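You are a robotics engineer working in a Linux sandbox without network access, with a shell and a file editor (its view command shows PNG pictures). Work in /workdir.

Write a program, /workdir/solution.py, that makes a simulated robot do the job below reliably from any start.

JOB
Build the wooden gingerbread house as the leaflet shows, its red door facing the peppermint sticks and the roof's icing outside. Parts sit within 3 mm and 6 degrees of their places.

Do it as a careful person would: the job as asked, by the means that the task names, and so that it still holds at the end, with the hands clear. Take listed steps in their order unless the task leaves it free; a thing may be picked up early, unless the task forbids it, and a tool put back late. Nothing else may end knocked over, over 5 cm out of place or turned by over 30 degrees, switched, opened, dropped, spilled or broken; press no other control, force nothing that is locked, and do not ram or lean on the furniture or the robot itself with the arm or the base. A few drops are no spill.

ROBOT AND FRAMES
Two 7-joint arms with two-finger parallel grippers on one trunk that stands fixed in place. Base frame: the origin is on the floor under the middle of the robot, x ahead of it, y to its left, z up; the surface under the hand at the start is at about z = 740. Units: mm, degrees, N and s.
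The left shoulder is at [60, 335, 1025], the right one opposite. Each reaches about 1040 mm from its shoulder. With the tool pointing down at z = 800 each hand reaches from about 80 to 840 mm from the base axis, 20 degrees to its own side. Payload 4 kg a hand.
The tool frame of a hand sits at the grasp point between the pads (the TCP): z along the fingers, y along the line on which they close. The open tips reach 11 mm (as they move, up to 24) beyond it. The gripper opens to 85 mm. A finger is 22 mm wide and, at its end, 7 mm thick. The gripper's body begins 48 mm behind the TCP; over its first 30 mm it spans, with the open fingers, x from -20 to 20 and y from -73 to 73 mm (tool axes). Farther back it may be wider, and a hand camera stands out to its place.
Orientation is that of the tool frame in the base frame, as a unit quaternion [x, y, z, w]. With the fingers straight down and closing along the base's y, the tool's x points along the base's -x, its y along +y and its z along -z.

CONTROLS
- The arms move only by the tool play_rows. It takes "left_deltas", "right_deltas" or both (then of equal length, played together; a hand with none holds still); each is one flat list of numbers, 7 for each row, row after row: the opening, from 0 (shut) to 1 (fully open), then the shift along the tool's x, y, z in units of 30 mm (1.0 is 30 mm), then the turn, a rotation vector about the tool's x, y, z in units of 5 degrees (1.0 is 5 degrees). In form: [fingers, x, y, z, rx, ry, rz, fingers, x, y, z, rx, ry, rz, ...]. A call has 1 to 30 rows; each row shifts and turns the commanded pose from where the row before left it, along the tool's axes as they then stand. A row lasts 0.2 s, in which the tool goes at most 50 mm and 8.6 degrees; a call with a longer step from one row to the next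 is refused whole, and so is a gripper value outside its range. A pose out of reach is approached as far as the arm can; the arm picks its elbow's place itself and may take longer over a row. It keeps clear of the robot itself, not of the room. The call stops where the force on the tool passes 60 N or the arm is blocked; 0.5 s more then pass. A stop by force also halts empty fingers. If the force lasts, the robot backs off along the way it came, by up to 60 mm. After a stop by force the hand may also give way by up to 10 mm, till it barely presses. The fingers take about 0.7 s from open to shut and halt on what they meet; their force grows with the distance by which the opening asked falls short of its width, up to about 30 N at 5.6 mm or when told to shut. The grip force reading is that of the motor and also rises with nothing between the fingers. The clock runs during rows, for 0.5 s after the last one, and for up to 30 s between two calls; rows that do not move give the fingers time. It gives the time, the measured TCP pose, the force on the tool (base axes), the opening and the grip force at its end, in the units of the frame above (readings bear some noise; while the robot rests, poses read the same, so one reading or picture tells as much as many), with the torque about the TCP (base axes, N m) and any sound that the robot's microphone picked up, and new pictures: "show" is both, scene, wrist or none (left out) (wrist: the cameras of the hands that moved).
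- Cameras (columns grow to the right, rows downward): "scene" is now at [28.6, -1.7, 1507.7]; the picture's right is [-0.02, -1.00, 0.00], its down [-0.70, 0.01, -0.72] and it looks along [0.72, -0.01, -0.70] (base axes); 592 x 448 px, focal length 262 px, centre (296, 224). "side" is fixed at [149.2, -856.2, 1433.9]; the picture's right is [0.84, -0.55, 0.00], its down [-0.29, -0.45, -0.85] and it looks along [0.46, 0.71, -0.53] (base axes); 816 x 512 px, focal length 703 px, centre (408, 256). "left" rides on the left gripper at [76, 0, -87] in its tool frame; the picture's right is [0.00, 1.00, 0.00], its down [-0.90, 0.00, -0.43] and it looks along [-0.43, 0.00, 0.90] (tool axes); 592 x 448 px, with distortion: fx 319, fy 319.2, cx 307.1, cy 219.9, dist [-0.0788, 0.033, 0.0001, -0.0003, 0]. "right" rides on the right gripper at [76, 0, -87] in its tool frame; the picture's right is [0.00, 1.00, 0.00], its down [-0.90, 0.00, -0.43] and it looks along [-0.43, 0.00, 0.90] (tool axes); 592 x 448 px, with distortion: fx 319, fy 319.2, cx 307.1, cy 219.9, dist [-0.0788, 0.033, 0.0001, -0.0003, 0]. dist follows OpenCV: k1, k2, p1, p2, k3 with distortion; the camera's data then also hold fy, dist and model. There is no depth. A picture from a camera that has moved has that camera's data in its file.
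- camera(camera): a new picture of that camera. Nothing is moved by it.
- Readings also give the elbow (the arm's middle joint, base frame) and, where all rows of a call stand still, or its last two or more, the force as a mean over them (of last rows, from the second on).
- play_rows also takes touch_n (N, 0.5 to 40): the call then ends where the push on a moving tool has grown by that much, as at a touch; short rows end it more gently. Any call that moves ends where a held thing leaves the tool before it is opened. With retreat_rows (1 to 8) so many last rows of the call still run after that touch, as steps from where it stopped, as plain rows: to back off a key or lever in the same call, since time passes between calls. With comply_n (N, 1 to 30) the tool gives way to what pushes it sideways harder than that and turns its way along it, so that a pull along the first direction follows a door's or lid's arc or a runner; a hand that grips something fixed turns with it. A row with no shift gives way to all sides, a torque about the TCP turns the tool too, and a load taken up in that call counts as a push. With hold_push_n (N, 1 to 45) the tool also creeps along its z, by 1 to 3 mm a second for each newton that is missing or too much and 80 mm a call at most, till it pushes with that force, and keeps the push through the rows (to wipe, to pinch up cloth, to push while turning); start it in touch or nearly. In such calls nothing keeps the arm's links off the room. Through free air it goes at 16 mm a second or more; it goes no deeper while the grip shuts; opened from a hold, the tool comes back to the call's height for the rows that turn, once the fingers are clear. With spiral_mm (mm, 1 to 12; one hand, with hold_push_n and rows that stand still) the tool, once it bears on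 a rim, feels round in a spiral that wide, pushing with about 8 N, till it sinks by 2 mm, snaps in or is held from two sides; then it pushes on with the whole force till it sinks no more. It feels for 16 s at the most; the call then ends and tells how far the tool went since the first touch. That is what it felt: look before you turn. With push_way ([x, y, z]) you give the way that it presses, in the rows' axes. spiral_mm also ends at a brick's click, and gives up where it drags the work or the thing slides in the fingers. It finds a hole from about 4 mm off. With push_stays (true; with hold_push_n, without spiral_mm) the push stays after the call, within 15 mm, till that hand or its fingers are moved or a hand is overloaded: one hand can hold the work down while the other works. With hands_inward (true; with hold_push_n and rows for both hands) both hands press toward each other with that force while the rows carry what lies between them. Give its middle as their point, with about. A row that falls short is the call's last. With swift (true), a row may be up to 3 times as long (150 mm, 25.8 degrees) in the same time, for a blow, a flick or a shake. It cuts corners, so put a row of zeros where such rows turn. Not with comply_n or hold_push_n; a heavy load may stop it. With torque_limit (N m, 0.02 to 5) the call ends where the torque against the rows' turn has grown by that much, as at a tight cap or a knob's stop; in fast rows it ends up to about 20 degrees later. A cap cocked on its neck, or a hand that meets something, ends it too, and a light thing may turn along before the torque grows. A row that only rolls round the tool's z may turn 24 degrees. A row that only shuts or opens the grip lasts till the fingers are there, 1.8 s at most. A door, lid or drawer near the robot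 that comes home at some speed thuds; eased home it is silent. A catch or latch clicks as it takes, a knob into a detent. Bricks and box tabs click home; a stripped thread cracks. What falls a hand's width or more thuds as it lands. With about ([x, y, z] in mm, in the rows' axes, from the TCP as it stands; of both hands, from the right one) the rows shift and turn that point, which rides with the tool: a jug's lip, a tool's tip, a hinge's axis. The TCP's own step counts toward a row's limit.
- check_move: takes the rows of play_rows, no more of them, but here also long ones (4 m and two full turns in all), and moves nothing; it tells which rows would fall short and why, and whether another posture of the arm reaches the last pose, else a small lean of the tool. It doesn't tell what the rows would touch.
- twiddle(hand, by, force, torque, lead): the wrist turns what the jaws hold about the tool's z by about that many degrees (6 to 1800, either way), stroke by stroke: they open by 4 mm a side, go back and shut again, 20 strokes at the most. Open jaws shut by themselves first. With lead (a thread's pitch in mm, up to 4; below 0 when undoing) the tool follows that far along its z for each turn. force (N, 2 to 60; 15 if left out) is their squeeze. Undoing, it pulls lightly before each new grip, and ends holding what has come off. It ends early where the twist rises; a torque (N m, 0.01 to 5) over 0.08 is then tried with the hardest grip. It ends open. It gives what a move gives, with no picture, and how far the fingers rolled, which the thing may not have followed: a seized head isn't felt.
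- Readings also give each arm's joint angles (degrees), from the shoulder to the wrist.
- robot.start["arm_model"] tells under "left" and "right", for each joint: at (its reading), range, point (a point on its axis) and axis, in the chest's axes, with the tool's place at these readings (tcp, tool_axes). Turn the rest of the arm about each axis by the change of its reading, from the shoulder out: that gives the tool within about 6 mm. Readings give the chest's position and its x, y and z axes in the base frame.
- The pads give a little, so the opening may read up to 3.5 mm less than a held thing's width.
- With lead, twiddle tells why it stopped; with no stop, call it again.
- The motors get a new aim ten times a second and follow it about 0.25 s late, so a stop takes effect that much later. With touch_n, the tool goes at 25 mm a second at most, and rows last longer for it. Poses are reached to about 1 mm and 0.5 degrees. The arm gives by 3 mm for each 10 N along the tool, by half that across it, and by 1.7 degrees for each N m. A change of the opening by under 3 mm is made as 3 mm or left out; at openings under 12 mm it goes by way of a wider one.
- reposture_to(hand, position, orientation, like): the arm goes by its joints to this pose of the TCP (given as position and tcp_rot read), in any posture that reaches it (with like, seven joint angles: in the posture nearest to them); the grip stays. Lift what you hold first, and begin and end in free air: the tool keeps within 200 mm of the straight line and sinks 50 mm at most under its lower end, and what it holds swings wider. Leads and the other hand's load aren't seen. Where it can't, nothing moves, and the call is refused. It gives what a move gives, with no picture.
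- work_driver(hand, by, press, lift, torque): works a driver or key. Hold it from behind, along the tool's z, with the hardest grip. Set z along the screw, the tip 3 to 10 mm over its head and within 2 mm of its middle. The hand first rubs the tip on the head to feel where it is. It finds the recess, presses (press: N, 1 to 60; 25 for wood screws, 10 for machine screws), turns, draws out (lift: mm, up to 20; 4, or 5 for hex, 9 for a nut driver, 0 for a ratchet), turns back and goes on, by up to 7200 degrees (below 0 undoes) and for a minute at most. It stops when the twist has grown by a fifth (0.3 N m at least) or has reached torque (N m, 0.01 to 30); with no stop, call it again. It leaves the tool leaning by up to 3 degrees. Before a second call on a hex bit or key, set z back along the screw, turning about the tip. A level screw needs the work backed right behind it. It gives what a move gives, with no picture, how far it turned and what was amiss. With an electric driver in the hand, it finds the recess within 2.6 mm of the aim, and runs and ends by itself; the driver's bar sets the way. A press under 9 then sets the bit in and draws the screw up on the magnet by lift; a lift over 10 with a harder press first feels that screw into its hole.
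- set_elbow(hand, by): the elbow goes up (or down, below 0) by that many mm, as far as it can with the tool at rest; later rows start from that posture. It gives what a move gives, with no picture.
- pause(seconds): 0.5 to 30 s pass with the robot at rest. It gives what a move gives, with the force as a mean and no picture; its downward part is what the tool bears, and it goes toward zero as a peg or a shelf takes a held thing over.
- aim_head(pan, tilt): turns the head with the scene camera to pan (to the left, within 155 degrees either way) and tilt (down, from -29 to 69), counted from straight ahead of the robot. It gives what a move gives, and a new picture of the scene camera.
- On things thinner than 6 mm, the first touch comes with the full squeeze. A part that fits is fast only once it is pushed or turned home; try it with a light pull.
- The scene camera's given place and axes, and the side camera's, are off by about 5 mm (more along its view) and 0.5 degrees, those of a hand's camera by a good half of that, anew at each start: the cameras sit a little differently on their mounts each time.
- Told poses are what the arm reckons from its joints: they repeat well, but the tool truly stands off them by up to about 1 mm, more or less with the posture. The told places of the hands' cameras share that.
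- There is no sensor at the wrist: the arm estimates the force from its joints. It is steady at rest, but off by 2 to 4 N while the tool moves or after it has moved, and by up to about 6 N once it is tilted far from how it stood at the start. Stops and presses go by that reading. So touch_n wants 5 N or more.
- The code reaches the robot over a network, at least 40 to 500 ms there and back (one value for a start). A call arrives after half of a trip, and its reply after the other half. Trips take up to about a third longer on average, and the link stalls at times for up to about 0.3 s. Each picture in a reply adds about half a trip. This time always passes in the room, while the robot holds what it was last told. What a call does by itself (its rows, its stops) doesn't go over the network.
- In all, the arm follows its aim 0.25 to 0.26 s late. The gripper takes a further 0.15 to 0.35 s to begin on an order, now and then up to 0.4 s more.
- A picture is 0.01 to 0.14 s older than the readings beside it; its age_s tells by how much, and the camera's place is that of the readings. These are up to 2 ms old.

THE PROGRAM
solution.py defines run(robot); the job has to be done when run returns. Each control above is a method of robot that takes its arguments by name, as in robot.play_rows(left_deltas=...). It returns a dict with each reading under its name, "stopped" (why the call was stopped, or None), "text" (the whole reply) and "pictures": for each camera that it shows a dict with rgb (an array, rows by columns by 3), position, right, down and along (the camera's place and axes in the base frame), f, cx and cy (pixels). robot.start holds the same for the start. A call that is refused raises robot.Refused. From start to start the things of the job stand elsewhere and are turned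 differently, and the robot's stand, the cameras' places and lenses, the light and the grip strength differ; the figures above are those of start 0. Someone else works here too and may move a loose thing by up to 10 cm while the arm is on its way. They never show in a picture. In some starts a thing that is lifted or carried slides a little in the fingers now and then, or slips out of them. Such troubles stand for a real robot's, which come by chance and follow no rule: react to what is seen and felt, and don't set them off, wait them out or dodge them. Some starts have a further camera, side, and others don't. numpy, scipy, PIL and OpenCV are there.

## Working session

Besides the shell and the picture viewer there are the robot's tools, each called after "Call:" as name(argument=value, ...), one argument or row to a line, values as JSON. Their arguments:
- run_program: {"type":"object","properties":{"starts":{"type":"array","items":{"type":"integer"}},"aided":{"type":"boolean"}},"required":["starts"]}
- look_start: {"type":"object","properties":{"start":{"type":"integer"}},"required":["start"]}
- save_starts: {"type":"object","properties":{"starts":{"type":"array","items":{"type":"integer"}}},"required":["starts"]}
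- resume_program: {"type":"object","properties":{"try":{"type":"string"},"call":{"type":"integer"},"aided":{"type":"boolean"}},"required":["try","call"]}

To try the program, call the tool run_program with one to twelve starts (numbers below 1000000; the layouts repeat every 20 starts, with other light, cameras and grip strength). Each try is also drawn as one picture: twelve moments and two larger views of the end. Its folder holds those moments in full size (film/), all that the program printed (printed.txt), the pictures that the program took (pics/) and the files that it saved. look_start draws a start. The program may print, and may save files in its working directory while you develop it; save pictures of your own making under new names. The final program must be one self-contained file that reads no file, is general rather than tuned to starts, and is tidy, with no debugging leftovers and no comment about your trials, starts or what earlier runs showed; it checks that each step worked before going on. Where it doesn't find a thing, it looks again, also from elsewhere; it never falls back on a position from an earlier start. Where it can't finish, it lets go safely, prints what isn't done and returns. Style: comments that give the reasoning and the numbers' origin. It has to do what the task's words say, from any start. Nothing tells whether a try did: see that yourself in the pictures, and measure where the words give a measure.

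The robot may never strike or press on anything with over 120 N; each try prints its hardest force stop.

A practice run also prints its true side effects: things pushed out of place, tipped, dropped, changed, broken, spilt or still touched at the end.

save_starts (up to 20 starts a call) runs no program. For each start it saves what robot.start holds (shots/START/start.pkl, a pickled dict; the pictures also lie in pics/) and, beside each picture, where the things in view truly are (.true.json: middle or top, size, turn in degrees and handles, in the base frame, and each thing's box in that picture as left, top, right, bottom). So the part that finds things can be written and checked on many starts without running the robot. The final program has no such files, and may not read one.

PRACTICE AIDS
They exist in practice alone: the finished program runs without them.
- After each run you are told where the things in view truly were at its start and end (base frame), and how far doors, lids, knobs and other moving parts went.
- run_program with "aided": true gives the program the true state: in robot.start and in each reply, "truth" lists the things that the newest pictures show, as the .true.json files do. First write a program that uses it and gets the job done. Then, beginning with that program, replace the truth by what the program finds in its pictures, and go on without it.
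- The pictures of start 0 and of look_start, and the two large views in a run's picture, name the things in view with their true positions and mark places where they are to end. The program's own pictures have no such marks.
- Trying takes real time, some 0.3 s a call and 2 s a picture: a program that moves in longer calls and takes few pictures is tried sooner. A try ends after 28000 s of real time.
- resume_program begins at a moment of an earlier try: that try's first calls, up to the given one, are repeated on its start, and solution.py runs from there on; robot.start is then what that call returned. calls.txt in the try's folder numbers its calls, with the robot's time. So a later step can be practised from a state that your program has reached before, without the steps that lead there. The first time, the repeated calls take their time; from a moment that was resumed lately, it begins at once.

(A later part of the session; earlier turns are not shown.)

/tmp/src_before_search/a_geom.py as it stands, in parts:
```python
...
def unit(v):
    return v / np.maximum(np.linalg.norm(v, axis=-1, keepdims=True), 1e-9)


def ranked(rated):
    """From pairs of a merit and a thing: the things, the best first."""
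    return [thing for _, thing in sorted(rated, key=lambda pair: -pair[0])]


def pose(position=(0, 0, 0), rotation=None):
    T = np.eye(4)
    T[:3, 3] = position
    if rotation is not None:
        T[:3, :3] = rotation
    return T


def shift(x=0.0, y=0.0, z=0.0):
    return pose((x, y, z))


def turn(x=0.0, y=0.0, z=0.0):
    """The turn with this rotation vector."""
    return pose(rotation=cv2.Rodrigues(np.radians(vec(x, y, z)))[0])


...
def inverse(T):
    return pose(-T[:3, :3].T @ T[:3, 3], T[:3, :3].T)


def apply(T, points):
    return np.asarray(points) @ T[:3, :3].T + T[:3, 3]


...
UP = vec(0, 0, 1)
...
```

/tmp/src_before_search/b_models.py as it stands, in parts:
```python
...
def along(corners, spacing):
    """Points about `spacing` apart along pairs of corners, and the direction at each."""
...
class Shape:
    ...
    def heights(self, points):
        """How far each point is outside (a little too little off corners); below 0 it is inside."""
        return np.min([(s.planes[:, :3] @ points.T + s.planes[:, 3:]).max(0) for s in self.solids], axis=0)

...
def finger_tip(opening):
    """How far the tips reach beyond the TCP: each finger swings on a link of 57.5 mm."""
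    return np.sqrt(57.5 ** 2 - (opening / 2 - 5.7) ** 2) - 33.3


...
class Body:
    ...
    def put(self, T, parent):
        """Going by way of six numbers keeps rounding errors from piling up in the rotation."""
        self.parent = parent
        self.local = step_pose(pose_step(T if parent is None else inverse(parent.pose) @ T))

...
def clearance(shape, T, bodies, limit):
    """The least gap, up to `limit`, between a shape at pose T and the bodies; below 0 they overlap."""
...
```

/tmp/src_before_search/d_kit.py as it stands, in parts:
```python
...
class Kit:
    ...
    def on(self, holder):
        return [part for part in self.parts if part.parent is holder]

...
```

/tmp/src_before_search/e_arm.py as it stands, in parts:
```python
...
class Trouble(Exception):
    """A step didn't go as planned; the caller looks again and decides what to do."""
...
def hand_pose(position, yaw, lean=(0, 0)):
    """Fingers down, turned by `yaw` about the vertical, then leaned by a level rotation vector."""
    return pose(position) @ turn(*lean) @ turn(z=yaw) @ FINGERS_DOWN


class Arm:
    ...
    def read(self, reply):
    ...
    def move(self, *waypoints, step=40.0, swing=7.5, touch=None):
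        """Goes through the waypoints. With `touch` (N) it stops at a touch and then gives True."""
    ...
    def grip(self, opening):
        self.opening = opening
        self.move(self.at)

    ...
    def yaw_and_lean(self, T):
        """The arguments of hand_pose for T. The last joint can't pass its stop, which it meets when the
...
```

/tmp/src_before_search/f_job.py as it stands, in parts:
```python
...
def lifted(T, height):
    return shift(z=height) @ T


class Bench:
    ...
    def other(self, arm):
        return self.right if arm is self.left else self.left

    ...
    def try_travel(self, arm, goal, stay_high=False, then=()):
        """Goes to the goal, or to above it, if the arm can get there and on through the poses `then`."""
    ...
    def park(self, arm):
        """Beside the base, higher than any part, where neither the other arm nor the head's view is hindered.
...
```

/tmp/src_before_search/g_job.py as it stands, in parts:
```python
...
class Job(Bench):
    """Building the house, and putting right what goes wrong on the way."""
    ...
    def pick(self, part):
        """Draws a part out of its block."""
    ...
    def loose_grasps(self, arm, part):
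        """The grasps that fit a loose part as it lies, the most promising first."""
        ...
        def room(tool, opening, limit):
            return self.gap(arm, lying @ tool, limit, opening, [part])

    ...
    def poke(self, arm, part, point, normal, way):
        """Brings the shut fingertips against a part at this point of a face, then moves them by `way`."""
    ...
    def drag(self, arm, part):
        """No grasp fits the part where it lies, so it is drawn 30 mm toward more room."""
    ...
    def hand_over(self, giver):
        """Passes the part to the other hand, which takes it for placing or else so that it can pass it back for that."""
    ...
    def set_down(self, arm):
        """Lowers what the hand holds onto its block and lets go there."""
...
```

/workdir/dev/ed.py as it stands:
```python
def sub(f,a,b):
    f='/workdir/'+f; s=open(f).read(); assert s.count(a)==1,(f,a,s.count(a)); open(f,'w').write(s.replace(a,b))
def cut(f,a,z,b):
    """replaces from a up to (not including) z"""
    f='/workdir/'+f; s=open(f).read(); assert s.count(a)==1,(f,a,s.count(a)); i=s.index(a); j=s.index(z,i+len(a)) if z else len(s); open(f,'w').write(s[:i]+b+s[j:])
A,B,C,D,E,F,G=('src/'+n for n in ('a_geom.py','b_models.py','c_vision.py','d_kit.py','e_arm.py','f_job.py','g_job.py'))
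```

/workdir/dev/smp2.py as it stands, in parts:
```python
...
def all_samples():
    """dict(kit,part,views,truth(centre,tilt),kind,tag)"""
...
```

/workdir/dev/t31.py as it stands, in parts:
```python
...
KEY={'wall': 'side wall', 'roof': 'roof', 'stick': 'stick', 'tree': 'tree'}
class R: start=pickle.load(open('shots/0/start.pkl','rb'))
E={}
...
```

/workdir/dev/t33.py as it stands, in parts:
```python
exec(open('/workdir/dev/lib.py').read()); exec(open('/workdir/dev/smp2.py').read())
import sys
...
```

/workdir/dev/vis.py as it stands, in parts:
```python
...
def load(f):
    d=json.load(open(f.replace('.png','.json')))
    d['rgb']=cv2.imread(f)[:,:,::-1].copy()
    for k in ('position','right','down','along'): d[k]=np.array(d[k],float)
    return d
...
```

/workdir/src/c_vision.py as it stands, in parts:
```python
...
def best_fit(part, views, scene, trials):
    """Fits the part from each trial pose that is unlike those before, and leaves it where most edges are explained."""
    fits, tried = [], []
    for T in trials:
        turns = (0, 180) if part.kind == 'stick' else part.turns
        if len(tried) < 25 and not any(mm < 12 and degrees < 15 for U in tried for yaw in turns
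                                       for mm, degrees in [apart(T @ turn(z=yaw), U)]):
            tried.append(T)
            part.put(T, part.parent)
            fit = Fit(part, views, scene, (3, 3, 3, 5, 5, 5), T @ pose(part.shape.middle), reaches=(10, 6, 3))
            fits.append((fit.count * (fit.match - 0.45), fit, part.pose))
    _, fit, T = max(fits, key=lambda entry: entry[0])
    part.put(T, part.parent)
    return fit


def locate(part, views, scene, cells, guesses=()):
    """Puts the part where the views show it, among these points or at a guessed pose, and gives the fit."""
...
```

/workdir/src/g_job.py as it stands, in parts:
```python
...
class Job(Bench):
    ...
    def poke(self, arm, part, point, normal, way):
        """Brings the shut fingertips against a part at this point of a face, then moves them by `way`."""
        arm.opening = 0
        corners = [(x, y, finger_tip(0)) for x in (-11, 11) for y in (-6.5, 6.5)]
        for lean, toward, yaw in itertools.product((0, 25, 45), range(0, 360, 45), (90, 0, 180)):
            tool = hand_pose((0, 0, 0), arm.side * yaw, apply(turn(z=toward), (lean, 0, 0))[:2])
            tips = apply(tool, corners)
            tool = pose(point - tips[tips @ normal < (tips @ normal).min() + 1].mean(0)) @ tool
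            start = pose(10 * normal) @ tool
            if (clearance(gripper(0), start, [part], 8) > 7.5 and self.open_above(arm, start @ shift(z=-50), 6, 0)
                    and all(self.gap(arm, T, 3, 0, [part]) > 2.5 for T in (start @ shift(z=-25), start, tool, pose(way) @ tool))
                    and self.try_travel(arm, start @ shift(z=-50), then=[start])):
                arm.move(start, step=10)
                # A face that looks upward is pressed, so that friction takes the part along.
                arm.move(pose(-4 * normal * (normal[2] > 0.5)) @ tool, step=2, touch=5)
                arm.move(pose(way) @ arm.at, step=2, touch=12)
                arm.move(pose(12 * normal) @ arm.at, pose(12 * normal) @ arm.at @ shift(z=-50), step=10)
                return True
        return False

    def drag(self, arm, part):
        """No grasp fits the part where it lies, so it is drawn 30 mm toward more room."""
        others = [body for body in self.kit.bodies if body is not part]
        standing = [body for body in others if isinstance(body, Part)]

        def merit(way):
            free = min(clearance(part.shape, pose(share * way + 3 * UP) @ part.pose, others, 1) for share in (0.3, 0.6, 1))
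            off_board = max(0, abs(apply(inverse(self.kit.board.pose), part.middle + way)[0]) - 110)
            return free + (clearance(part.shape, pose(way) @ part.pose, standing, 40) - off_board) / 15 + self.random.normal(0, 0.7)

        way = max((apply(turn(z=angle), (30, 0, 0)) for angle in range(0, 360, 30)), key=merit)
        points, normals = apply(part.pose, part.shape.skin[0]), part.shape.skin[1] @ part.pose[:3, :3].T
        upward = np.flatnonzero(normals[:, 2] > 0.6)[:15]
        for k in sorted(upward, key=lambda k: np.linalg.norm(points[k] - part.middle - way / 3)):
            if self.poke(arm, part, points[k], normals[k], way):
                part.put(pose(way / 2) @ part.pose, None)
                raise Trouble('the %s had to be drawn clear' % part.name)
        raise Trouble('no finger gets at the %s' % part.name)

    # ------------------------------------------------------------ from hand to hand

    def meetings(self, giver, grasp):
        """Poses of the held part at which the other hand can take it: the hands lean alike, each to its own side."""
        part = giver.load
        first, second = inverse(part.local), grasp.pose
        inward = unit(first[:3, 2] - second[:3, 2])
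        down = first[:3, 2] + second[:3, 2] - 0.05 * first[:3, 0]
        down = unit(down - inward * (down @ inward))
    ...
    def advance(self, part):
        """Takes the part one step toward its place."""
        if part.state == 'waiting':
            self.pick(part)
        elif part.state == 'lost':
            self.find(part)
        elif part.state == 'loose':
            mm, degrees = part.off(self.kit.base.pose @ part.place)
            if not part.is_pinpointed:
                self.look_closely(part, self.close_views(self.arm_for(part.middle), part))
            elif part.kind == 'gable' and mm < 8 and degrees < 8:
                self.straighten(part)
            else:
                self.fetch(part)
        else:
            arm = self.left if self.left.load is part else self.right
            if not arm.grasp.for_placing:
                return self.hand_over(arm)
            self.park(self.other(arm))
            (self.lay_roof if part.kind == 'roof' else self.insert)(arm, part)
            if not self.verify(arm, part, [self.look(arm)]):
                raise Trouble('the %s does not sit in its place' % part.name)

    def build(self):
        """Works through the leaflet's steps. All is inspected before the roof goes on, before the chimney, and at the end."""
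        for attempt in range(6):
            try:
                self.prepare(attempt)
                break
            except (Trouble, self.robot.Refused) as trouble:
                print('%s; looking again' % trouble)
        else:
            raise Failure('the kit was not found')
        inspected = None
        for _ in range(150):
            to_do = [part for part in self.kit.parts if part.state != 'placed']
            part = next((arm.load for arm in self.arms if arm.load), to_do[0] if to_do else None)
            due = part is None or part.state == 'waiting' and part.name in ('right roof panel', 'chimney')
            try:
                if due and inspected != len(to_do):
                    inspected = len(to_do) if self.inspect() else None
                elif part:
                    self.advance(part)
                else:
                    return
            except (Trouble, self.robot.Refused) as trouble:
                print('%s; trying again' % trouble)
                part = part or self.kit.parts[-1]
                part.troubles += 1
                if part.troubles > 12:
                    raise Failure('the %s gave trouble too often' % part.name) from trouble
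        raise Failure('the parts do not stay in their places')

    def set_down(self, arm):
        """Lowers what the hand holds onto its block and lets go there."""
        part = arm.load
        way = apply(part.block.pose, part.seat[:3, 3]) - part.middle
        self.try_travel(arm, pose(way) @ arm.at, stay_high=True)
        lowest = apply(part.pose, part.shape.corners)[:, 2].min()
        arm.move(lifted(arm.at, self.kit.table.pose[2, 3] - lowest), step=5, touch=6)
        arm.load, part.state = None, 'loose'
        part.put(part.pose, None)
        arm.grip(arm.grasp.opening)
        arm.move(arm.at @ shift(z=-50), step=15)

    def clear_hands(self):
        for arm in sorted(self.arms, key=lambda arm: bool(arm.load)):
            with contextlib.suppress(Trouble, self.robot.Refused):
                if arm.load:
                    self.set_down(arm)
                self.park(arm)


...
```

```bash
cd /workdir; cat > /tmp/e.py <<'EOF'
exec(open('/workdir/dev/ed.py').read())
cut(G,"                # A face that looks upward is pressed","                arm.move(pose(12 * normal) @ arm.at, pose(12","""                if normal[2] > 0.5:
                    # From the touch, 2.5 mm deeper make some 8 N, with which friction takes the part along.
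                    arm.move(pose(-4 * normal) @ tool, step=2, touch=5)
                    arm.move(pose(-2.5 * normal) @ arm.at, pose(way - 2.5 * normal) @ arm.at, step=3, touch=25)
                else:
                    arm.move(tool, pose(way) @ tool, step=3, touch=10)
""")
sub(G,"for T in (start @ shift(z=-25), start, tool, pose(way) @ tool))","for T in (start @ shift(z=-25), start, tool, pose(way / 2) @ tool, pose(way) @ tool))")
cut(G,"    def drag(self, arm, part):","    # ------------------------------------------------------------ from hand to hand",'''    def drag(self, arm, part):
        """No grasp fits the part where it lies, so it is pushed by an edge, or else drawn by its top, toward more room."""
        others = [body for body in self.kit.bodies if body is not part]
        standing = [body for body in others if isinstance(body, Part)]
        points, normals = apply(part.pose, part.shape.skin[0]), part.shape.skin[1] @ part.pose[:3, :3].T

        def merit(way):
            free = min(clearance(part.shape, pose(share * way + 3 * UP) @ part.pose, others, 0) for share in (0.2, 0.4, 0.7, 1))
            off_board = max(0, abs(apply(inverse(self.kit.board.pose), part.middle + way)[0]) - 110)
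            return (free + (clearance(part.shape, pose(way) @ part.pose, standing, 40) - off_board) / 12
                    - np.linalg.norm(way) / 80 + self.random.normal(0, 0.2 + 0.1 * part.troubles))

        ways = [apply(self.kit.base.pose @ turn(z=angle), (length, 0, 0)) - self.kit.base.pose[:3, 3]
                for angle in range(0, 360, 30) for length in (30, 60, 90)]
        for way in ranked([(merit(way), way) for way in ways])[:5]:
            # The nearer the finger is to the line through the part's middle, the less the part turns.
            order = np.argsort(np.linalg.norm(np.cross(points - part.middle, unit(way)), axis=1))
            pushing, drawing = order[normals[order] @ unit(way) < -0.7], order[normals[order, 2] > 0.6]
            if any(self.poke(arm, part, points[k], normals[k], way) for k in (*pushing[:12:2], *drawing[:120:15])):
                part.put(pose(0.7 * way) @ part.pose, None)
                raise Trouble('the %s had to be moved clear' % part.name)
        raise Trouble('no finger gets at the %s' % part.name)

''')
cut(G,"    def set_down(self, arm):","    def clear_hands",'''    def set_down(self, arm):
        """Lowers what the hand holds onto its side's block, or where that is crowded onto the table, and lets go."""
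        part = arm.load
        standing = [body for body in self.kit.parts if body.state in ('waiting', 'placed', 'loose')]
        spots = [apply(self.kit.board.pose, (x, arm.side * y, 40)) for y in (250, 440) for x in (0, -70, 70)]
        spot = max(spots, key=lambda spot: clearance(part.shape, pose(spot - part.middle) @ part.pose, standing, 45))
        self.park(self.other(arm))
        self.try_travel(arm, pose(spot - part.middle) @ arm.at, stay_high=True)
        lowest = apply(part.pose, part.shape.corners)[:, 2].min()
        arm.move(lifted(arm.at, self.kit.table.pose[2, 3] - lowest), step=5, touch=6)
        arm.load, part.state = None, 'loose'
        part.put(part.pose, None)
        arm.grip(arm.grasp.opening)
        arm.move(arm.at @ shift(z=-50), step=15)

''')
sub(G,"""            if not arm.grasp.for_placing:
                return self.hand_over(arm)
""","""            if part.mishaps_in_hand > 2:
                return self.set_down(arm)
            if not arm.grasp.for_placing:
                return self.hand_over(arm)
""")
sub(C,"""            fits.append((fit.count * (fit.match - 0.45), fit, part.pose))
""","""            # No two parts can fill the same room.
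            skin = apply(part.pose, part.shape.skin[0][:400])
            inside = sum((body.shape.heights(apply(inverse(body.pose), skin)) < -1).mean()
                         for body in scene if isinstance(body, Part) and body is not part)
            fits.append((fit.count * (fit.match - 0.45 - 3 * inside), fit, part.pose))
""")
EOF
python /tmp/e.py; grep -n "troubles" src/*
```

```text
src/c_vision.py:287:        self.shape, self.cells, self.random = part.shape, cells, np.random.default_rng(part.troubles)
src/d_kit.py:18:        self.troubles = 0
src/g_job.py:82:                              + direct / 10 - abs(yaw - 90) / 600 + self.random.normal(0, 0.1 * part.troubles), grasp))
src/g_job.py:141:                    - np.linalg.norm(way) / 80 + self.random.normal(0, 0.2 + 0.1 * part.troubles))
src/g_job.py:323:            arm.grasp = arm.grasp._replace(for_placing=part.troubles % 3 < 2)
src/g_job.py:346:        arm = self.arm_for(part.middle + (0, 50 * (-1) ** part.troubles, 0))
src/g_job.py:430:                part.troubles += 1
src/g_job.py:431:                if part.troubles > 12:
```

```bash
cd /workdir; cat > /tmp/e.py <<'EOF'
exec(open('/workdir/dev/ed.py').read())
sub(G,"if part.mishaps_in_hand > 2:","if part.troubles > part.earlier_troubles + 3:")
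sub(D,"        self.troubles = 0\n","        self.troubles = 0\n        self.earlier_troubles = 0   # those from before it was last picked up\n")
sub(G,"""        if part.state == 'waiting':
            self.pick(part)
""","""        if part.state != 'held':
            part.earlier_troubles = part.troubles
        if part.state == 'waiting':
            self.pick(part)
""")
sub(G,"if part.troubles > 12:","if part.troubles > 16:")
sub(G,"""All is inspected before the roof goes on, before the chimney, and at the end.\"\"\"""","""The house is inspected before the roof goes on,
        before the chimney, after each fall, and at the end.\"\"\"""")
sub(G,"""            due = part is None or part.state == 'waiting' and part.name in ('right roof panel', 'chimney')
            try:
                if due and inspected != len(to_do):
""","""            due = part is None or part.state == 'loose' or part.state == 'waiting' and part.name in ('right roof panel', 'chimney')
            if part and part.state == 'lost':
                inspected = None
            try:
                if due and inspected != len(to_do) and self.kit.on(self.kit.base):
""")
sub(G,"for _ in range(150):","for _ in range(250):")
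EOF
python /tmp/e.py; cat > dev/t34.py <<'EOF'
exec(open('/workdir/dev/lib.py').read()); exec(open('/workdir/dev/smp2.py').read())
class R: start=pickle.load(open('shots/0/start.pkl','rb'))
for k,s in enumerate(all_samples()):
    if 'start43@14' not in s['tag']: continue
    p,kit=s['part'],s['kit']
    f=locate(p,s['views'],kit.bodies,p.middle+np.mgrid[-40:41:4, -40:41:4, -40:41:4].reshape(3, -1).T); print(s['tag'],f.match,p.middle-s['truth']['centre']); p.state='loose'
    job=Job(R()); job.kit=kit
    for a in job.arms: a.hand.local=kit.board.pose @ hand_pose((20, a.side * 310, 260), a.side * 90)
    job.try_travel=lambda *a,**k:True
    def mv(*w,**k): print('  move',[(apply(T,(0,0,finger_tip(0)))-kit.base.pose[:3,3]).round(1) for T in w],job.left.yaw_and_lean(w[0]),k); job.left.hand.local=w[-1]
    job.left.move=mv
    T=p.pose
    for i in range(3):
        p.put(T,None); t=time.time(); p.troubles=i
        try: job.drag(job.left,p)
        except Trouble as e: print(e,time.time()-t, p.middle-kit.base.pose[:3,3])
    print(len(list(itertools.islice(job.loose_grasps(job.left,p),3))))
EOF
python dev/t34.py
```

```text
015_start43@141 0.8235294117647058 [-0.55  0.13 -0.53]
  move [array([ 9.1, 19. , 20.8])] (np.float64(0.0), array([17.68, 17.68])) {'step': 10}
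  move [array([ 9.3, 19. ,  6.8])] (np.float64(0.0), array([17.68, 17.68])) {'step': 2, 'touch': 5}
  move [array([ 9.3, 19. ,  4.3]), array([39.3, 19.2,  4.3])] (np.float64(0.0), array([17.68, 17.68])) {'step': 3, 'touch': 25}
  move [array([39.1, 19.1, 16.3]), array([54.1,  4.2, 61.6])] (np.float64(0.0), array([17.68, 17.68])) {'step': 10}
the right wall had to be moved clear 1.1019816398620605 [54.31 12.47  2.72]
  move [array([ 9.4, 10.3, 20.8])] (np.float64(0.0), array([17.68, 17.68])) {'step': 10}
  move [array([ 9.6, 10.3,  6.8])] (np.float64(0.0), array([17.68, 17.68])) {'step': 2, 'touch': 5}
  move [array([ 9.6, 10.3,  4.3]), array([35.6, 25.4,  4.3])] (np.float64(0.0), array([17.68, 17.68])) {'step': 3, 'touch': 25}
  move [array([35.4, 25.4, 16.3]), array([50.3, 10.5, 61.6])] (np.float64(0.0), array([17.68, 17.68])) {'step': 10}
the right wall had to be moved clear 0.7738611698150635 [51.45 22.96  2.72]
  move [array([  4.2, -15. ,  20.7])] (np.float64(0.0), array([17.68, 17.68])) {'step': 10}
  move [array([  4.4, -14.9,   6.7])] (np.float64(0.0), array([17.68, 17.68])) {'step': 2, 'touch': 5}
  move [array([  4.4, -14.9,   4.2]), array([34.2, 37.2,  4.2])] (np.float64(0.0), array([17.68, 17.68])) {'step': 3, 'touch': 25}
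  move [array([34. , 37.1, 16.2]), array([49. , 22.2, 61.5])] (np.float64(0.0), array([17.68, 17.68])) {'step': 10}
the right wall had to be moved clear 0.6513936519622803 [54.15 48.85  2.72]
3
```

```bash
cd /workdir; cat > /tmp/e.py <<'EOF'
exec(open('/workdir/dev/ed.py').read())
cut(G,"        def merit(way):","        ways = [apply",'''        def overlap(way):
            moved = points[:400] + way + 2 * UP
            return sum((body.shape.heights(apply(inverse(body.pose), moved)) < -1).mean() for body in others)

        def merit(way):
            off_board = max(0, abs(apply(inverse(self.kit.board.pose), part.middle + way)[0]) - 110)
            return ((clearance(part.shape, pose(way) @ part.pose, standing, 40) - off_board) / 12 - np.linalg.norm(way) / 150
                    + self.random.normal(0, 0.2 + 0.1 * part.troubles))

''')
sub(G,"""        for way in ranked([(merit(way), way) for way in ways])[:5]:
""","""        ways = [way for way in ways if max(map(overlap, np.linspace(0, way, 10))) < overlap(0) + 0.02]
        for way in ranked([(merit(way), way) for way in ways])[:8]:
""")
EOF
python /tmp/e.py; sed -i 's/^    T=p.pose$/    T=p.pose; _p=job.poke\n    def pk(a,pp,pt,n,w):\n        r=_p(a,pp,pt,n,w); print((pt-kit.base.pose[:3,3]).round(),n.round(),w.round(),r); return r\n    job.poke=pk/; s/range(3):/range(1):/' dev/t34.py; python dev/t34.py
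```

```text
015_start43@141 0.8235294117647058 [-0.55  0.13 -0.53]
[-5. 34. -0.] [-1.  1. -0.] [ 52. -30.  -0.] False
[-6. 31.  1.] [-1. -0. -0.] [ 52. -30.  -0.] False
[-6. 30.  3.] [-1. -0. -0.] [ 52. -30.  -0.] False
[-6. 29.  1.] [-1. -0. -0.] [ 52. -30.  -0.] False
[ 6. 35.  4.] [-1. -0. -0.] [ 52. -30.  -0.] False
[-6. 27.  3.] [-1. -0. -0.] [ 52. -30.  -0.] False
[-5. 33.  5.] [-1. -0.  1.] [ 52. -30.  -0.] False
  move [array([23.8, 23.2, 18.3])] (np.float64(0.0), array([25., -0.])) {'step': 10}
  move [array([24. , 23.2,  4.3])] (np.float64(0.0), array([25., -0.])) {'step': 2, 'touch': 5}
  move [array([24.1, 23.2,  1.8]), array([76.2, -6.6,  1.8])] (np.float64(0.0), array([25., -0.])) {'step': 3, 'touch': 25}
  move [array([76. , -6.6, 13.8]), array([ 76. , -27.7,  59.2])] (np.float64(0.0), array([25., -0.])) {'step': 10}
[24. 17.  6.] [-0. -0.  1.] [ 52. -30.  -0.] True
the right wall had to be moved clear 1.2157907485961914 [69.77 -8.46  2.71]
3
```

```bash
cd /workdir; sed -i "s/^    p,kit=s\['part'\],s\['kit'\]$/&; q=kit.parts[0]; q.parent,q.local,q.state=kit.base,q.place,'placed'/; s/range(1):/range(2):/" dev/t34.py; python dev/t34.py
```

```text
015_start43@141 0.9004065040650406 [-0.55  0.14 -0.53]
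[ 32. -29.   2.] [ 0. -1. -0.] [-0. 90.  0.] False
[ 34. -29.   1.] [ 0. -1. -0.] [-0. 90.  0.] False
[ 36. -29.   3.] [ 0. -1. -0.] [-0. 90.  0.] False
[ 31. -29.   2.] [ 0. -1. -0.] [-0. 90.  0.] False
[ 30. -29.   4.] [ 0. -1. -0.] [-0. 90.  0.] False
[ 37. -29.   3.] [ 0. -1. -0.] [-0. 90.  0.] False
  move [array([ 33.3, -22.7,  20.3])] (np.float64(0.0), array([-45.,  -0.])) {'step': 10}
  move [array([ 33.5, -22.7,   6.3])] (np.float64(0.0), array([-45.,  -0.])) {'step': 2, 'touch': 5}
  move [array([ 33.5, -22.7,   3.8]), array([33.1, 67.3,  3.8])] (np.float64(0.0), array([-45.,  -0.])) {'step': 3, 'touch': 25}
  move [array([33. , 67.3, 15.8]), array([ 33. , 102.6,  51.1])] (np.float64(0.0), array([-45.,  -0.])) {'step': 10}
[ 33. -18.   6.] [-0. -0.  1.] [-0. 90.  0.] True
the right wall had to be moved clear 1.3159937858581543 [33.04 75.39  2.72]
[ 32. -29.   2.] [ 0. -1. -0.] [-0. 30.  0.] False
[ 34. -29.   1.] [ 0. -1. -0.] [-0. 30.  0.] False
[ 36. -29.   3.] [ 0. -1. -0.] [-0. 30.  0.] False
[ 31. -29.   2.] [ 0. -1. -0.] [-0. 30.  0.] False
[ 30. -29.   4.] [ 0. -1. -0.] [-0. 30.  0.] False
[ 37. -29.   3.] [ 0. -1. -0.] [-0. 30.  0.] False
  move [array([ 33.3, -22.7,  20.3])] (np.float64(0.0), array([-45.,  -0.])) {'step': 10}
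  move [array([ 33.5, -22.7,   6.3])] (np.float64(0.0), array([-45.,  -0.])) {'step': 2, 'touch': 5}
  move [array([ 33.5, -22.7,   3.8]), array([33.4,  7.3,  3.8])] (np.float64(0.0), array([-45.,  -0.])) {'step': 3, 'touch': 25}
  move [array([33.2,  7.3, 15.8]), array([33.2, 42.7, 51.1])] (np.float64(0.0), array([-45.,  -0.])) {'step': 10}
[ 33. -18.   6.] [-0. -0.  1.] [-0. 30.  0.] True
the right wall had to be moved clear 1.2856574058532715 [33.22 33.39  2.72]
0
```

```bash
cd /workdir; ls; ls src dev; wc -l src/*; cat dev/mk.sh
```

```text
__pycache__
dev
pics
runs
shots
solution.py
src
start0
v
dev:
P.json
base.py
both.sh
cal.py
dbg.py
drop.py
e1.py
e2.py
e3.py
e4.py
e5.py
e6.py
e7.py
ed.py
found.pkl
lg.sh
lib.py
logm.py
mk.sh
mkhold.py
mkload.py
mksmp.py
mont.py
mounts.pkl
old_e_arm.py
pv.py
r1.py
r2.py
rec.py
replay.py
shapes.py
smp.py
smp2.py
t1.py
t10.py
t11.py
t12.py
t13.py
t14.py
t15.py
t16.py
t17.py
t18.py
t19.py
t2.py
t20.py
t21.py
t22.py
t23.py
t24.py
t25.py
t26.py
t27.py
t28.py
t29.py
t3.py
t30.py
t31.py
t32.py
t33.py
t34.py
t4.py
t5.py
t6.py
t7.py
t8.py
t9.py
tr.py
vis.py

src:
a_geom.py
b_models.py
c_vision.py
d_kit.py
e_arm.py
f_job.py
g_job.py
    71 src/a_geom.py
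   335 src/b_models.py
   373 src/c_vision.py
   169 src/d_kit.py
   185 src/e_arm.py
   296 src/f_job.py
   474 src/g_job.py
  1903 total
#!/bin/bash
# usage: mk.sh file...  -> solution.py from the library and these files
cd /workdir; cat src/[a-y]_*.py "$@" > solution.py; python -m py_compile solution.py && wc -l solution.py
```

```bash
cd /workdir; cat src/a_geom.py src/b_models.py
```

```text
import contextlib
import functools
import itertools
import typing

import cv2
import numpy as np
from scipy.optimize import least_squares
from scipy.spatial import ConvexHull
from scipy.spatial.transform import Rotation

# ---------------------------------------------------------------- poses
# A pose is a 4 x 4 matrix; lengths are in mm and angles in degrees.


def vec(*values):
    return np.array(values, float)


def unit(v):
    return v / np.maximum(np.linalg.norm(v, axis=-1, keepdims=True), 1e-9)


def ranked(rated):
    """From pairs of a merit and a thing: the things, the best first."""
    return [thing for _, thing in sorted(rated, key=lambda pair: -pair[0])]


def pose(position=(0, 0, 0), rotation=None):
    T = np.eye(4)
    T[:3, 3] = position
    if rotation is not None:
        T[:3, :3] = rotation
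    return T


def shift(x=0.0, y=0.0, z=0.0):
    return pose((x, y, z))


def turn(x=0.0, y=0.0, z=0.0):
    """The turn with this rotation vector."""
    return pose(rotation=cv2.Rodrigues(np.radians(vec(x, y, z)))[0])


def step_pose(step):
    """The pose for six numbers: a shift and a rotation vector."""
    return shift(*step[:3]) @ turn(*step[3:])


def pose_step(T):
    return np.r_[T[:3, 3], Rotation.from_matrix(T[:3, :3]).as_rotvec(degrees=True)]


def inverse(T):
    return pose(-T[:3, :3].T @ T[:3, 3], T[:3, :3].T)


def apply(T, points):
    return np.asarray(points) @ T[:3, :3].T + T[:3, 3]


def apart(A, B):
    """How far two poses are apart: mm and degrees."""
    step = pose_step(inverse(A) @ B)
    return np.linalg.norm(step[:3]), np.linalg.norm(step[3:])


UP = vec(0, 0, 1)
FINGERS_DOWN = turn(y=180)

# ---------------------------------------------------------------- shapes
# The kit's and the gripper's measures were taken from hand-camera pictures. A part's own frame
# has z up and its origin where the part meets the top of its holder; plates are thin along x.

# Colours as a top face shows them, for a camera that shows the snow base as 200, 200, 200.
PAINTS = dict(snow=(200, 200, 200), hole=(85, 85, 85), oak=(172, 134, 96), slot=(60, 45, 30),
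              board=(92, 75, 60), table=(96, 70, 54), ginger=(147, 81, 40), icing=(215, 215, 215),
              pane=(210, 165, 65), door=(145, 52, 46), brick=(138, 42, 36), fir=(60, 105, 60),
              red=(177, 62, 56), yellow=(204, 165, 53), green=(78, 128, 83), stripe=(170, 55, 55),
              hand=(45, 45, 50), room=(96, 70, 54))
PAINT = {name: number for number, name in enumerate(PAINTS)}
COLOURS = np.array(list(PAINTS.values()), np.float32)
TAB = 12.0      # every tab, peg and tenon goes this deep into its holder
PLATE = 6.0     # thickness of the plates
TEXELS = 4      # per mm, of the painted faces
SKIN = 4.0


def along(corners, spacing):
    """Points about `spacing` apart along pairs of corners, and the direction at each."""
    points, ways = [], []
    for a, b in corners:
        count = max(1, int(round(np.linalg.norm(b - a) / spacing)))
        points.append(a + np.outer((np.arange(count) + 0.5) / count, b - a))
        ways.append(np.tile(unit(b - a), (count, 1)))
    return np.vstack(points), np.vstack(ways)


def ring(points):
    return list(zip(points, np.roll(points, -1, 0)))


class Solid:
    """A convex piece, stretched between polygons that have equally many corners."""

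    normal = np.zeros(3)

    def __init__(self, paint, *polygons):
        polygons = [np.array(p, float) for p in polygons]
        self.paint = PAINT[paint]
        self.corners = np.vstack(polygons)
        self.planes = np.unique(ConvexHull(self.corners).equations.round(5), axis=0)
        self.lines = [line for p in polygons for line in ring(p)]
        self.lines += [line for a, b in zip(polygons, polygons[1:]) for line in zip(a, b)]


def prism(paint, outline, low=-PLATE / 2, high=PLATE / 2):
    """An outline in y and z, drawn out along x."""
    return Solid(paint, *([(x, y, z) for y, z in outline] for x in (low, high)))


def rectangle(left, right, low, high):
    return np.array([(left, low), (right, low), (right, high), (left, high)], float)


def box(paint, x, y, z):
    return prism(paint, rectangle(*y, *z), *x)


def circle(x, y, radius, sides=16):
    a = np.linspace(0, 2 * np.pi, sides, endpoint=False)
    return np.c_[x + radius * np.cos(a), y + radius * np.sin(a)]


def turned(paint, *levels, sides=16):
    """A round piece about z, from (radius, height) pairs."""
    return Solid(paint, *(np.c_[circle(0, 0, r, sides), np.full(sides, z)] for r, z in levels))


def mirrored(outline):
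    return np.array(outline, float) * (-1, 1)


def stroke(line, width):
    """The outline of a line of icing."""
    across = unit(np.gradient(line, axis=0))[:, ::-1] * (-width / 2, width / 2)
    return np.vstack([line + across, (line - across)[::-1]])


class Print:
    """Polygons painted on the face where coordinate `axis` equals `level`."""

    def __init__(self, axis, level, *figures):
        self.axis, self.level, self.normal = axis, level, np.eye(3)[axis]
        self.others = [k for k in range(3) if k != axis]
        corners = np.vstack([polygon for _, polygon in figures])
        self.low = corners.min(0) - 1
        size = ((corners.max(0) + 1 - self.low) * TEXELS).astype(int)
        self.texture = np.full(size[::-1], -1, np.int16)
        self.lines = []
        for paint, polygon in figures:
            fine = np.round((polygon - self.low) * TEXELS * 16).astype(np.int32)
            cv2.fillPoly(self.texture, [fine], PAINT[paint], shift=4)
            self.lines += ring(np.insert(np.array(polygon, float), axis, level, 1))

    def paint_over(self, points, paints):
        texel = np.round((points[:, self.others] - self.low) * TEXELS).astype(int)
        on = np.flatnonzero((abs(points[:, self.axis] - self.level) < 0.02) & (texel >= 0).all(1)
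                            & (texel < self.texture.shape[::-1]).all(1))
        found = self.texture[texel[on, 1], texel[on, 0]]
        paints[on[found >= 0]] = found[found >= 0]


class Stripes:
    """The two red bands that wind round a peppermint stick."""

    normal = np.zeros(3)

    def __init__(self, radius, low, high, period, width, start):
        self.low, self.high, self.period, self.width, self.start = low, high, period, width, start
        z = np.linspace(low, high, 49)
        self.lines = []
        for offset in (0, width, period, period + width):
            a = np.pi * (z - start - offset) / period
            helix = np.c_[radius * np.cos(a), radius * np.sin(a), z]
            self.lines += zip(helix, helix[1:])

    def paint_over(self, points, paints):
        x, y, z = points.T
        phase = (z - self.start - self.period * np.arctan2(y, x) / np.pi) % self.period
        paints[(phase < self.width) & (z > self.low) & (z < self.high)] = PAINT['stripe']


class Shape:
    """Convex solids with prints on them."""

    def __init__(self, solids, prints=(), spacing=1.5):
        self.solids, self.prints, self.spacing = solids, prints, spacing
        self.corners = np.vstack([s.corners for s in solids])
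        self.low, self.high = self.corners.min(0), self.corners.max(0)
        self.middle = (self.low + self.high) / 2
        self.radius = np.linalg.norm(self.corners - self.middle, axis=1).max()

    def edges(self):
        """Points along all edges and the direction at each; and for flat prints the face's normal, else zeros."""
        pieces = [(*along(piece.lines, self.spacing), piece.normal) for piece in (*self.solids, *self.prints)]
        return np.vstack([np.c_[points, ways, np.tile(normal, (len(ways), 1))] for points, ways, normal in pieces])

    def frame(self):
        """Points along the solids' edges: where two convex solids meet, an edge of one is in the other."""
        points = along([line for solid in self.solids for line in solid.lines], max(3, self.radius / 40))[0]
        points = np.vstack([self.corners, points])
        return points[np.unique(np.round(points / 2), axis=0, return_index=True)[1]]

    def skin(self):
        """Points strewn over the outside, one for each SKIN square mm, with their normals and paints."""
        random = np.random.default_rng(0)
        pieces = []
        for solid in self.solids:
            hull = ConvexHull(solid.corners)
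            facets = solid.corners[hull.simplices]
            areas = np.linalg.norm(np.cross(facets[:, 1] - facets[:, 0], facets[:, 2] - facets[:, 0]), axis=1)
            chosen = random.choice(len(areas), int(hull.area / SKIN), p=areas / areas.sum())
            points = (facets[chosen] * random.dirichlet((1, 1, 1), len(chosen))[..., None]).sum(1)
            pieces.append((points, hull.equations[chosen, :3], np.full(len(chosen), solid.paint)))
        points, normals, paints = (np.concatenate(column) for column in zip(*pieces))
        for figure in self.prints:
            figure.paint_over(points, paints)
        outside = random.permutation(np.flatnonzero(self.heights(points + 0.2 * normals) > 0))
        return points[outside], normals[outside], paints[outside]

    def heights(self, points):
        """How far each point is outside (a little too little off corners); below 0 it is inside."""
        return np.min([(s.planes[:, :3] @ points.T + s.planes[:, 3:]).max(0) for s in self.solids], axis=0)

    def gap(self, points, limit):
        """How near these points come, if nearer than `limit`."""
        reach = max(limit, 0)
        points = points[((points > self.low - reach) & (points < self.high + reach)).all(1)]
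        return min(limit, self.heights(points).min()) if len(points) else limit


def tab(width, paint='ginger'):
    """A plate's tab; its end is chamfered by 1 mm."""
    levels = ((1, -TAB), (0, 1 - TAB), (0, 0))
    return Solid(paint, *(np.c_[rectangle(c - PLATE / 2, PLATE / 2 - c, c - width / 2, width / 2 - c), np.full(4, z)]
                          for c, z in levels))


def windows(near, far, low, high):
    """Two windows, one on each side: a white frame with four yellow panes."""
    figures = []
    y, z = (near + far) / 2, (low + high) / 2
    columns, rows = ((near + 2.5, y - 1.2), (y + 1.2, far - 2.5)), ((low + 2.5, z - 1.2), (z + 1.2, high - 2.5))
    for side in (1, -1):
        figures.append(('icing', rectangle(near, far, low, high) * (side, 1)))
        figures += [('pane', rectangle(*ys, *zs) * (side, 1)) for ys in columns for zs in rows]
    return figures


# The roof rests on the gables' slopes, with its lower edge in the corner of their hooks.
HOOK = vec(64.3, 64.0)
APEX = 118.0
SLOPE = np.degrees(np.arctan2(APEX - HOOK[1], HOOK[0]))
ROOF_LENGTH = 83.0


def gable(with_door):
    hook = [(55.7, 48.2), (76, 65.3), (71.5, 70.1), (55.7, 56.7)]
    solids = [tab(60), prism('ginger', rectangle(-55.7, 55.7, 0, 56.7)), prism('ginger', hook), prism('ginger', mirrored(hook)),
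              prism('ginger', [(-55.7, 56.7), (55.7, 56.7), HOOK, (0, APEX), HOOK * (-1, 1)])]
    u, t = np.linspace(-5, 5, 61), np.linspace(0, 2 * np.pi, 32, endpoint=False)
    scallops = stroke(np.c_[9.86 * u, 110.8 - 8.28 * abs(u) - 3.4 * abs(np.sin(np.pi * u))], 2.8)
    heart = 0.67 * np.c_[16 * np.sin(t) ** 3, 13 * np.cos(t) - 5 * np.cos(2 * t) - 2 * np.cos(3 * t) - np.cos(4 * t)] + (0, 80.6)
    icing = [('icing', scallops), ('icing', heart)]
    if with_door:
        arch = [(15.5 * np.cos(a), 38.8 + 15.5 * np.sin(a)) for a in np.linspace(0, np.pi, 9)]
        solids.append(prism('door', [(-15.5, 0), (15.5, 0), *arch], -6, -3))
        return Shape(solids, [Print(0, -3, *icing, *windows(24.5, 45, 24.5, 50.9))])
    return Shape(solids, [Print(0, x, *icing, *windows(8.8, 36.1, 24.5, 50.9)) for x in (-3, 3)])


def wall():
    return Shape([tab(44), prism('ginger', rectangle(-40.9, 40.9, 0, 66))],
                 [Print(0, x, *windows(6.9, 29.3, 19.1, 46.6)) for x in (-3, 3)])


def tree():
    tiers = ((22.7, 6.2, 9.1, 28.3), (17.7, 28.3, 6.2, 48.4), (12.7, 48.4, 0.2, 71.3))
    return Shape([tab(16), prism('fir', rectangle(-11.8, 11.8, 0, 6.2))]
                 + [prism('fir', [(-a, low), (a, low), (b, high), (-b, high)]) for a, low, b, high in tiers], spacing=1)


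def roof():
    """A panel with a notch for the chimney, icing on its front and a batten on its back."""
    top = ROOF_LENGTH - TAB
    u = np.linspace(-3, 3, 61)
    icing = [('icing', stroke(np.c_[19.6 * u, 54.5 - 15.8 * row - 10.2 * abs(np.sin(np.pi * (u + row / 2)))], 2.7))
             for row in range(4)]
    batten = Solid('ginger', *(np.insert(rectangle(-y, y, 23.5, 31.5), 0, x, 1) for x, y in ((3, 41), (8, 38))))
    return Shape([box('ginger', (-3, 3), (-62.3, 62.3), (-TAB, top - 11)), batten]
                 + [box('ginger', (-3, 3), y, (top - 11, top)) for y in ((-62.3, -9.5), (9.5, 62.3))], [Print(0, -3, *icing)])


def chimney():
    """Its underside is cut to straddle the ridge; the tenon goes into the panels' notches."""
    half = [(0, 17.5), (16, 4.5), (16, 47), (0, 47)]
    return Shape([prism('brick', half, -14.8, 14.8), prism('brick', mirrored(half), -14.8, 14.8),
                  box('brick', (-8, 8), (-7, 7), (-TAB, 17.5)), box('icing', (-15.2, 15.2), (-16.2, 16.2), (47, 51.5))], spacing=1)


def stick():
    return Shape([turned('icing', (5, -TAB), (6, 1 - TAB), (6, 46.5), (5, 47.5))], [Stripes(6, -10, 44, 14, 6.3, 11.7)], 1)


def gumdrop(colour):
    return Shape([turned('oak', (3, -11.5), (4, -10.5), (4, 0)), turned(colour, (11, 0), (10.4, 14), (9, 18.6), (5.5, 20.5))], spacing=1)


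def slot(x, y, length_x, length_y):
    return rectangle(x - length_x / 2, x + length_x / 2, y - length_y / 2, y + length_y / 2)


def snow_base():
    holes = [slot(75, 0, 6.8, 60.8), slot(-15, 0, 6.8, 60.8), circle(-80, 0, 4.4)]
    for side in (1, -1):
        holes += [slot(30, 50 * side, 44.8, 6.8), slot(-22, 98 * side, 6.8, 16.8),
                  circle(-47, 32 * side, 6.4), circle(-76, 80 * side, 4.4)]
    # It is 20 mm thick, but the lowest 2 mm are lost in shadow.
    return Shape([box('snow', (-100, 100), (-125, 125), (-18, 0))], [Print(2, 0, *(('hole', h) for h in holes))], 2)


def slotted_block(holes):
    return Shape([box('oak', (-125, 125), (-78, 78), (-18, 0))], [Print(2, 0, *(('slot', h) for h in holes))], 2)


def link(a, b, thickness, width):
    """A bar of the finger linkage from joint a to joint b (y, z in the tool's frame)."""
    way = unit(b - a) * thickness / 2
    across = way[::-1] * (-1, 1)
    return [a - way + across, a - way - across, b + way - across, b + way + across], width / 2


def finger_tip(opening):
    """How far the tips reach beyond the TCP: each finger swings on a link of 57.5 mm."""
    return np.sqrt(57.5 ** 2 - (opening / 2 - 5.7) ** 2) - 33.3


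@functools.lru_cache(maxsize=None)
def gripper(opening):
    """The hand in the tool's frame: pads and finger links, then palm, wrist and camera."""
    y, tip = opening / 2, finger_tip(opening)
    knuckle = vec(y + 7.5, tip - 44.5)
    heel = knuckle + (18, -6.5)
    crank = vec(30.6, -83.8)
    swing = np.radians(46) * (1 - opening / 85)
    crank_end = crank + 31.8 * vec(np.cos(swing - 0.13), np.sin(swing - 0.13))
    pieces = [(rectangle(y, y + 6.5, tip - 37.5, tip), 11),
              (rectangle(y + 6.5, y + 10.5, tip - 37.5, tip - 8), 8),
              ([(y + 1.5, tip - 37.5), (y + 10.5, tip - 30), heel + (6, 3), heel + (3, -6), (y + 1.5, tip - 50)], 13.5),
              link(vec(13.2, -77.8), knuckle, 12, 39), link(crank_end, heel, 12, 27), link(crank, crank_end, 14, 27)]
    solids = [prism('hand', np.array(outline, float) * (side, 1), -half, half)
              for outline, half in pieces for side in (1, -1)]
    solids += [box('hand', (-16, 16), (-24, 24), (-100, -49)), box('hand', (-30, 30), (-38, 38), (-100, -75)),
               turned('hand', (39, -135), (39, -97), sides=10), turned('hand', (48, -340), (48, -135), sides=10),
               box('hand', (-57, -33), (-15, 15), (-122, -80)), box('hand', (30, 83), (-47, 47), (-160, -133)),
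               box('hand', (63, 98), (-15, 15), (-118, -88))]
    return Shape(solids, spacing=1)


class Body:
    """A shape that stands somewhere, on its own or on (or in the hand of) another body."""

    def __init__(self, name, shape, local, parent=None):
        self.name, self.shape, self.local, self.parent = name, shape, local, parent

    @property
    def pose(self):
        return self.local if self.parent is None else self.parent.pose @ self.local

    def put(self, T, parent):
        """Going by way of six numbers keeps rounding errors from piling up in the rotation."""
        self.parent = parent
        self.local = step_pose(pose_step(T if parent is None else inverse(parent.pose) @ T))

    @property
    def middle(self):
        return apply(self.pose, self.shape.middle)


def clearance(shape, T, bodies, limit):
    """The least gap, up to `limit`, between a shape at pose T and the bodies; below 0 they overlap."""
    back = inverse(T)
    for body in bodies:
        relative = back @ body.pose
        middle = apply(relative, body.shape.middle)
        if np.linalg.norm(middle - np.clip(middle, shape.low, shape.high)) < body.shape.radius + max(limit, 0):
            limit = shape.gap(apply(relative, body.shape.frame), limit)
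            limit = body.shape.gap(apply(inverse(relative), shape.frame), limit)
    return limit
```

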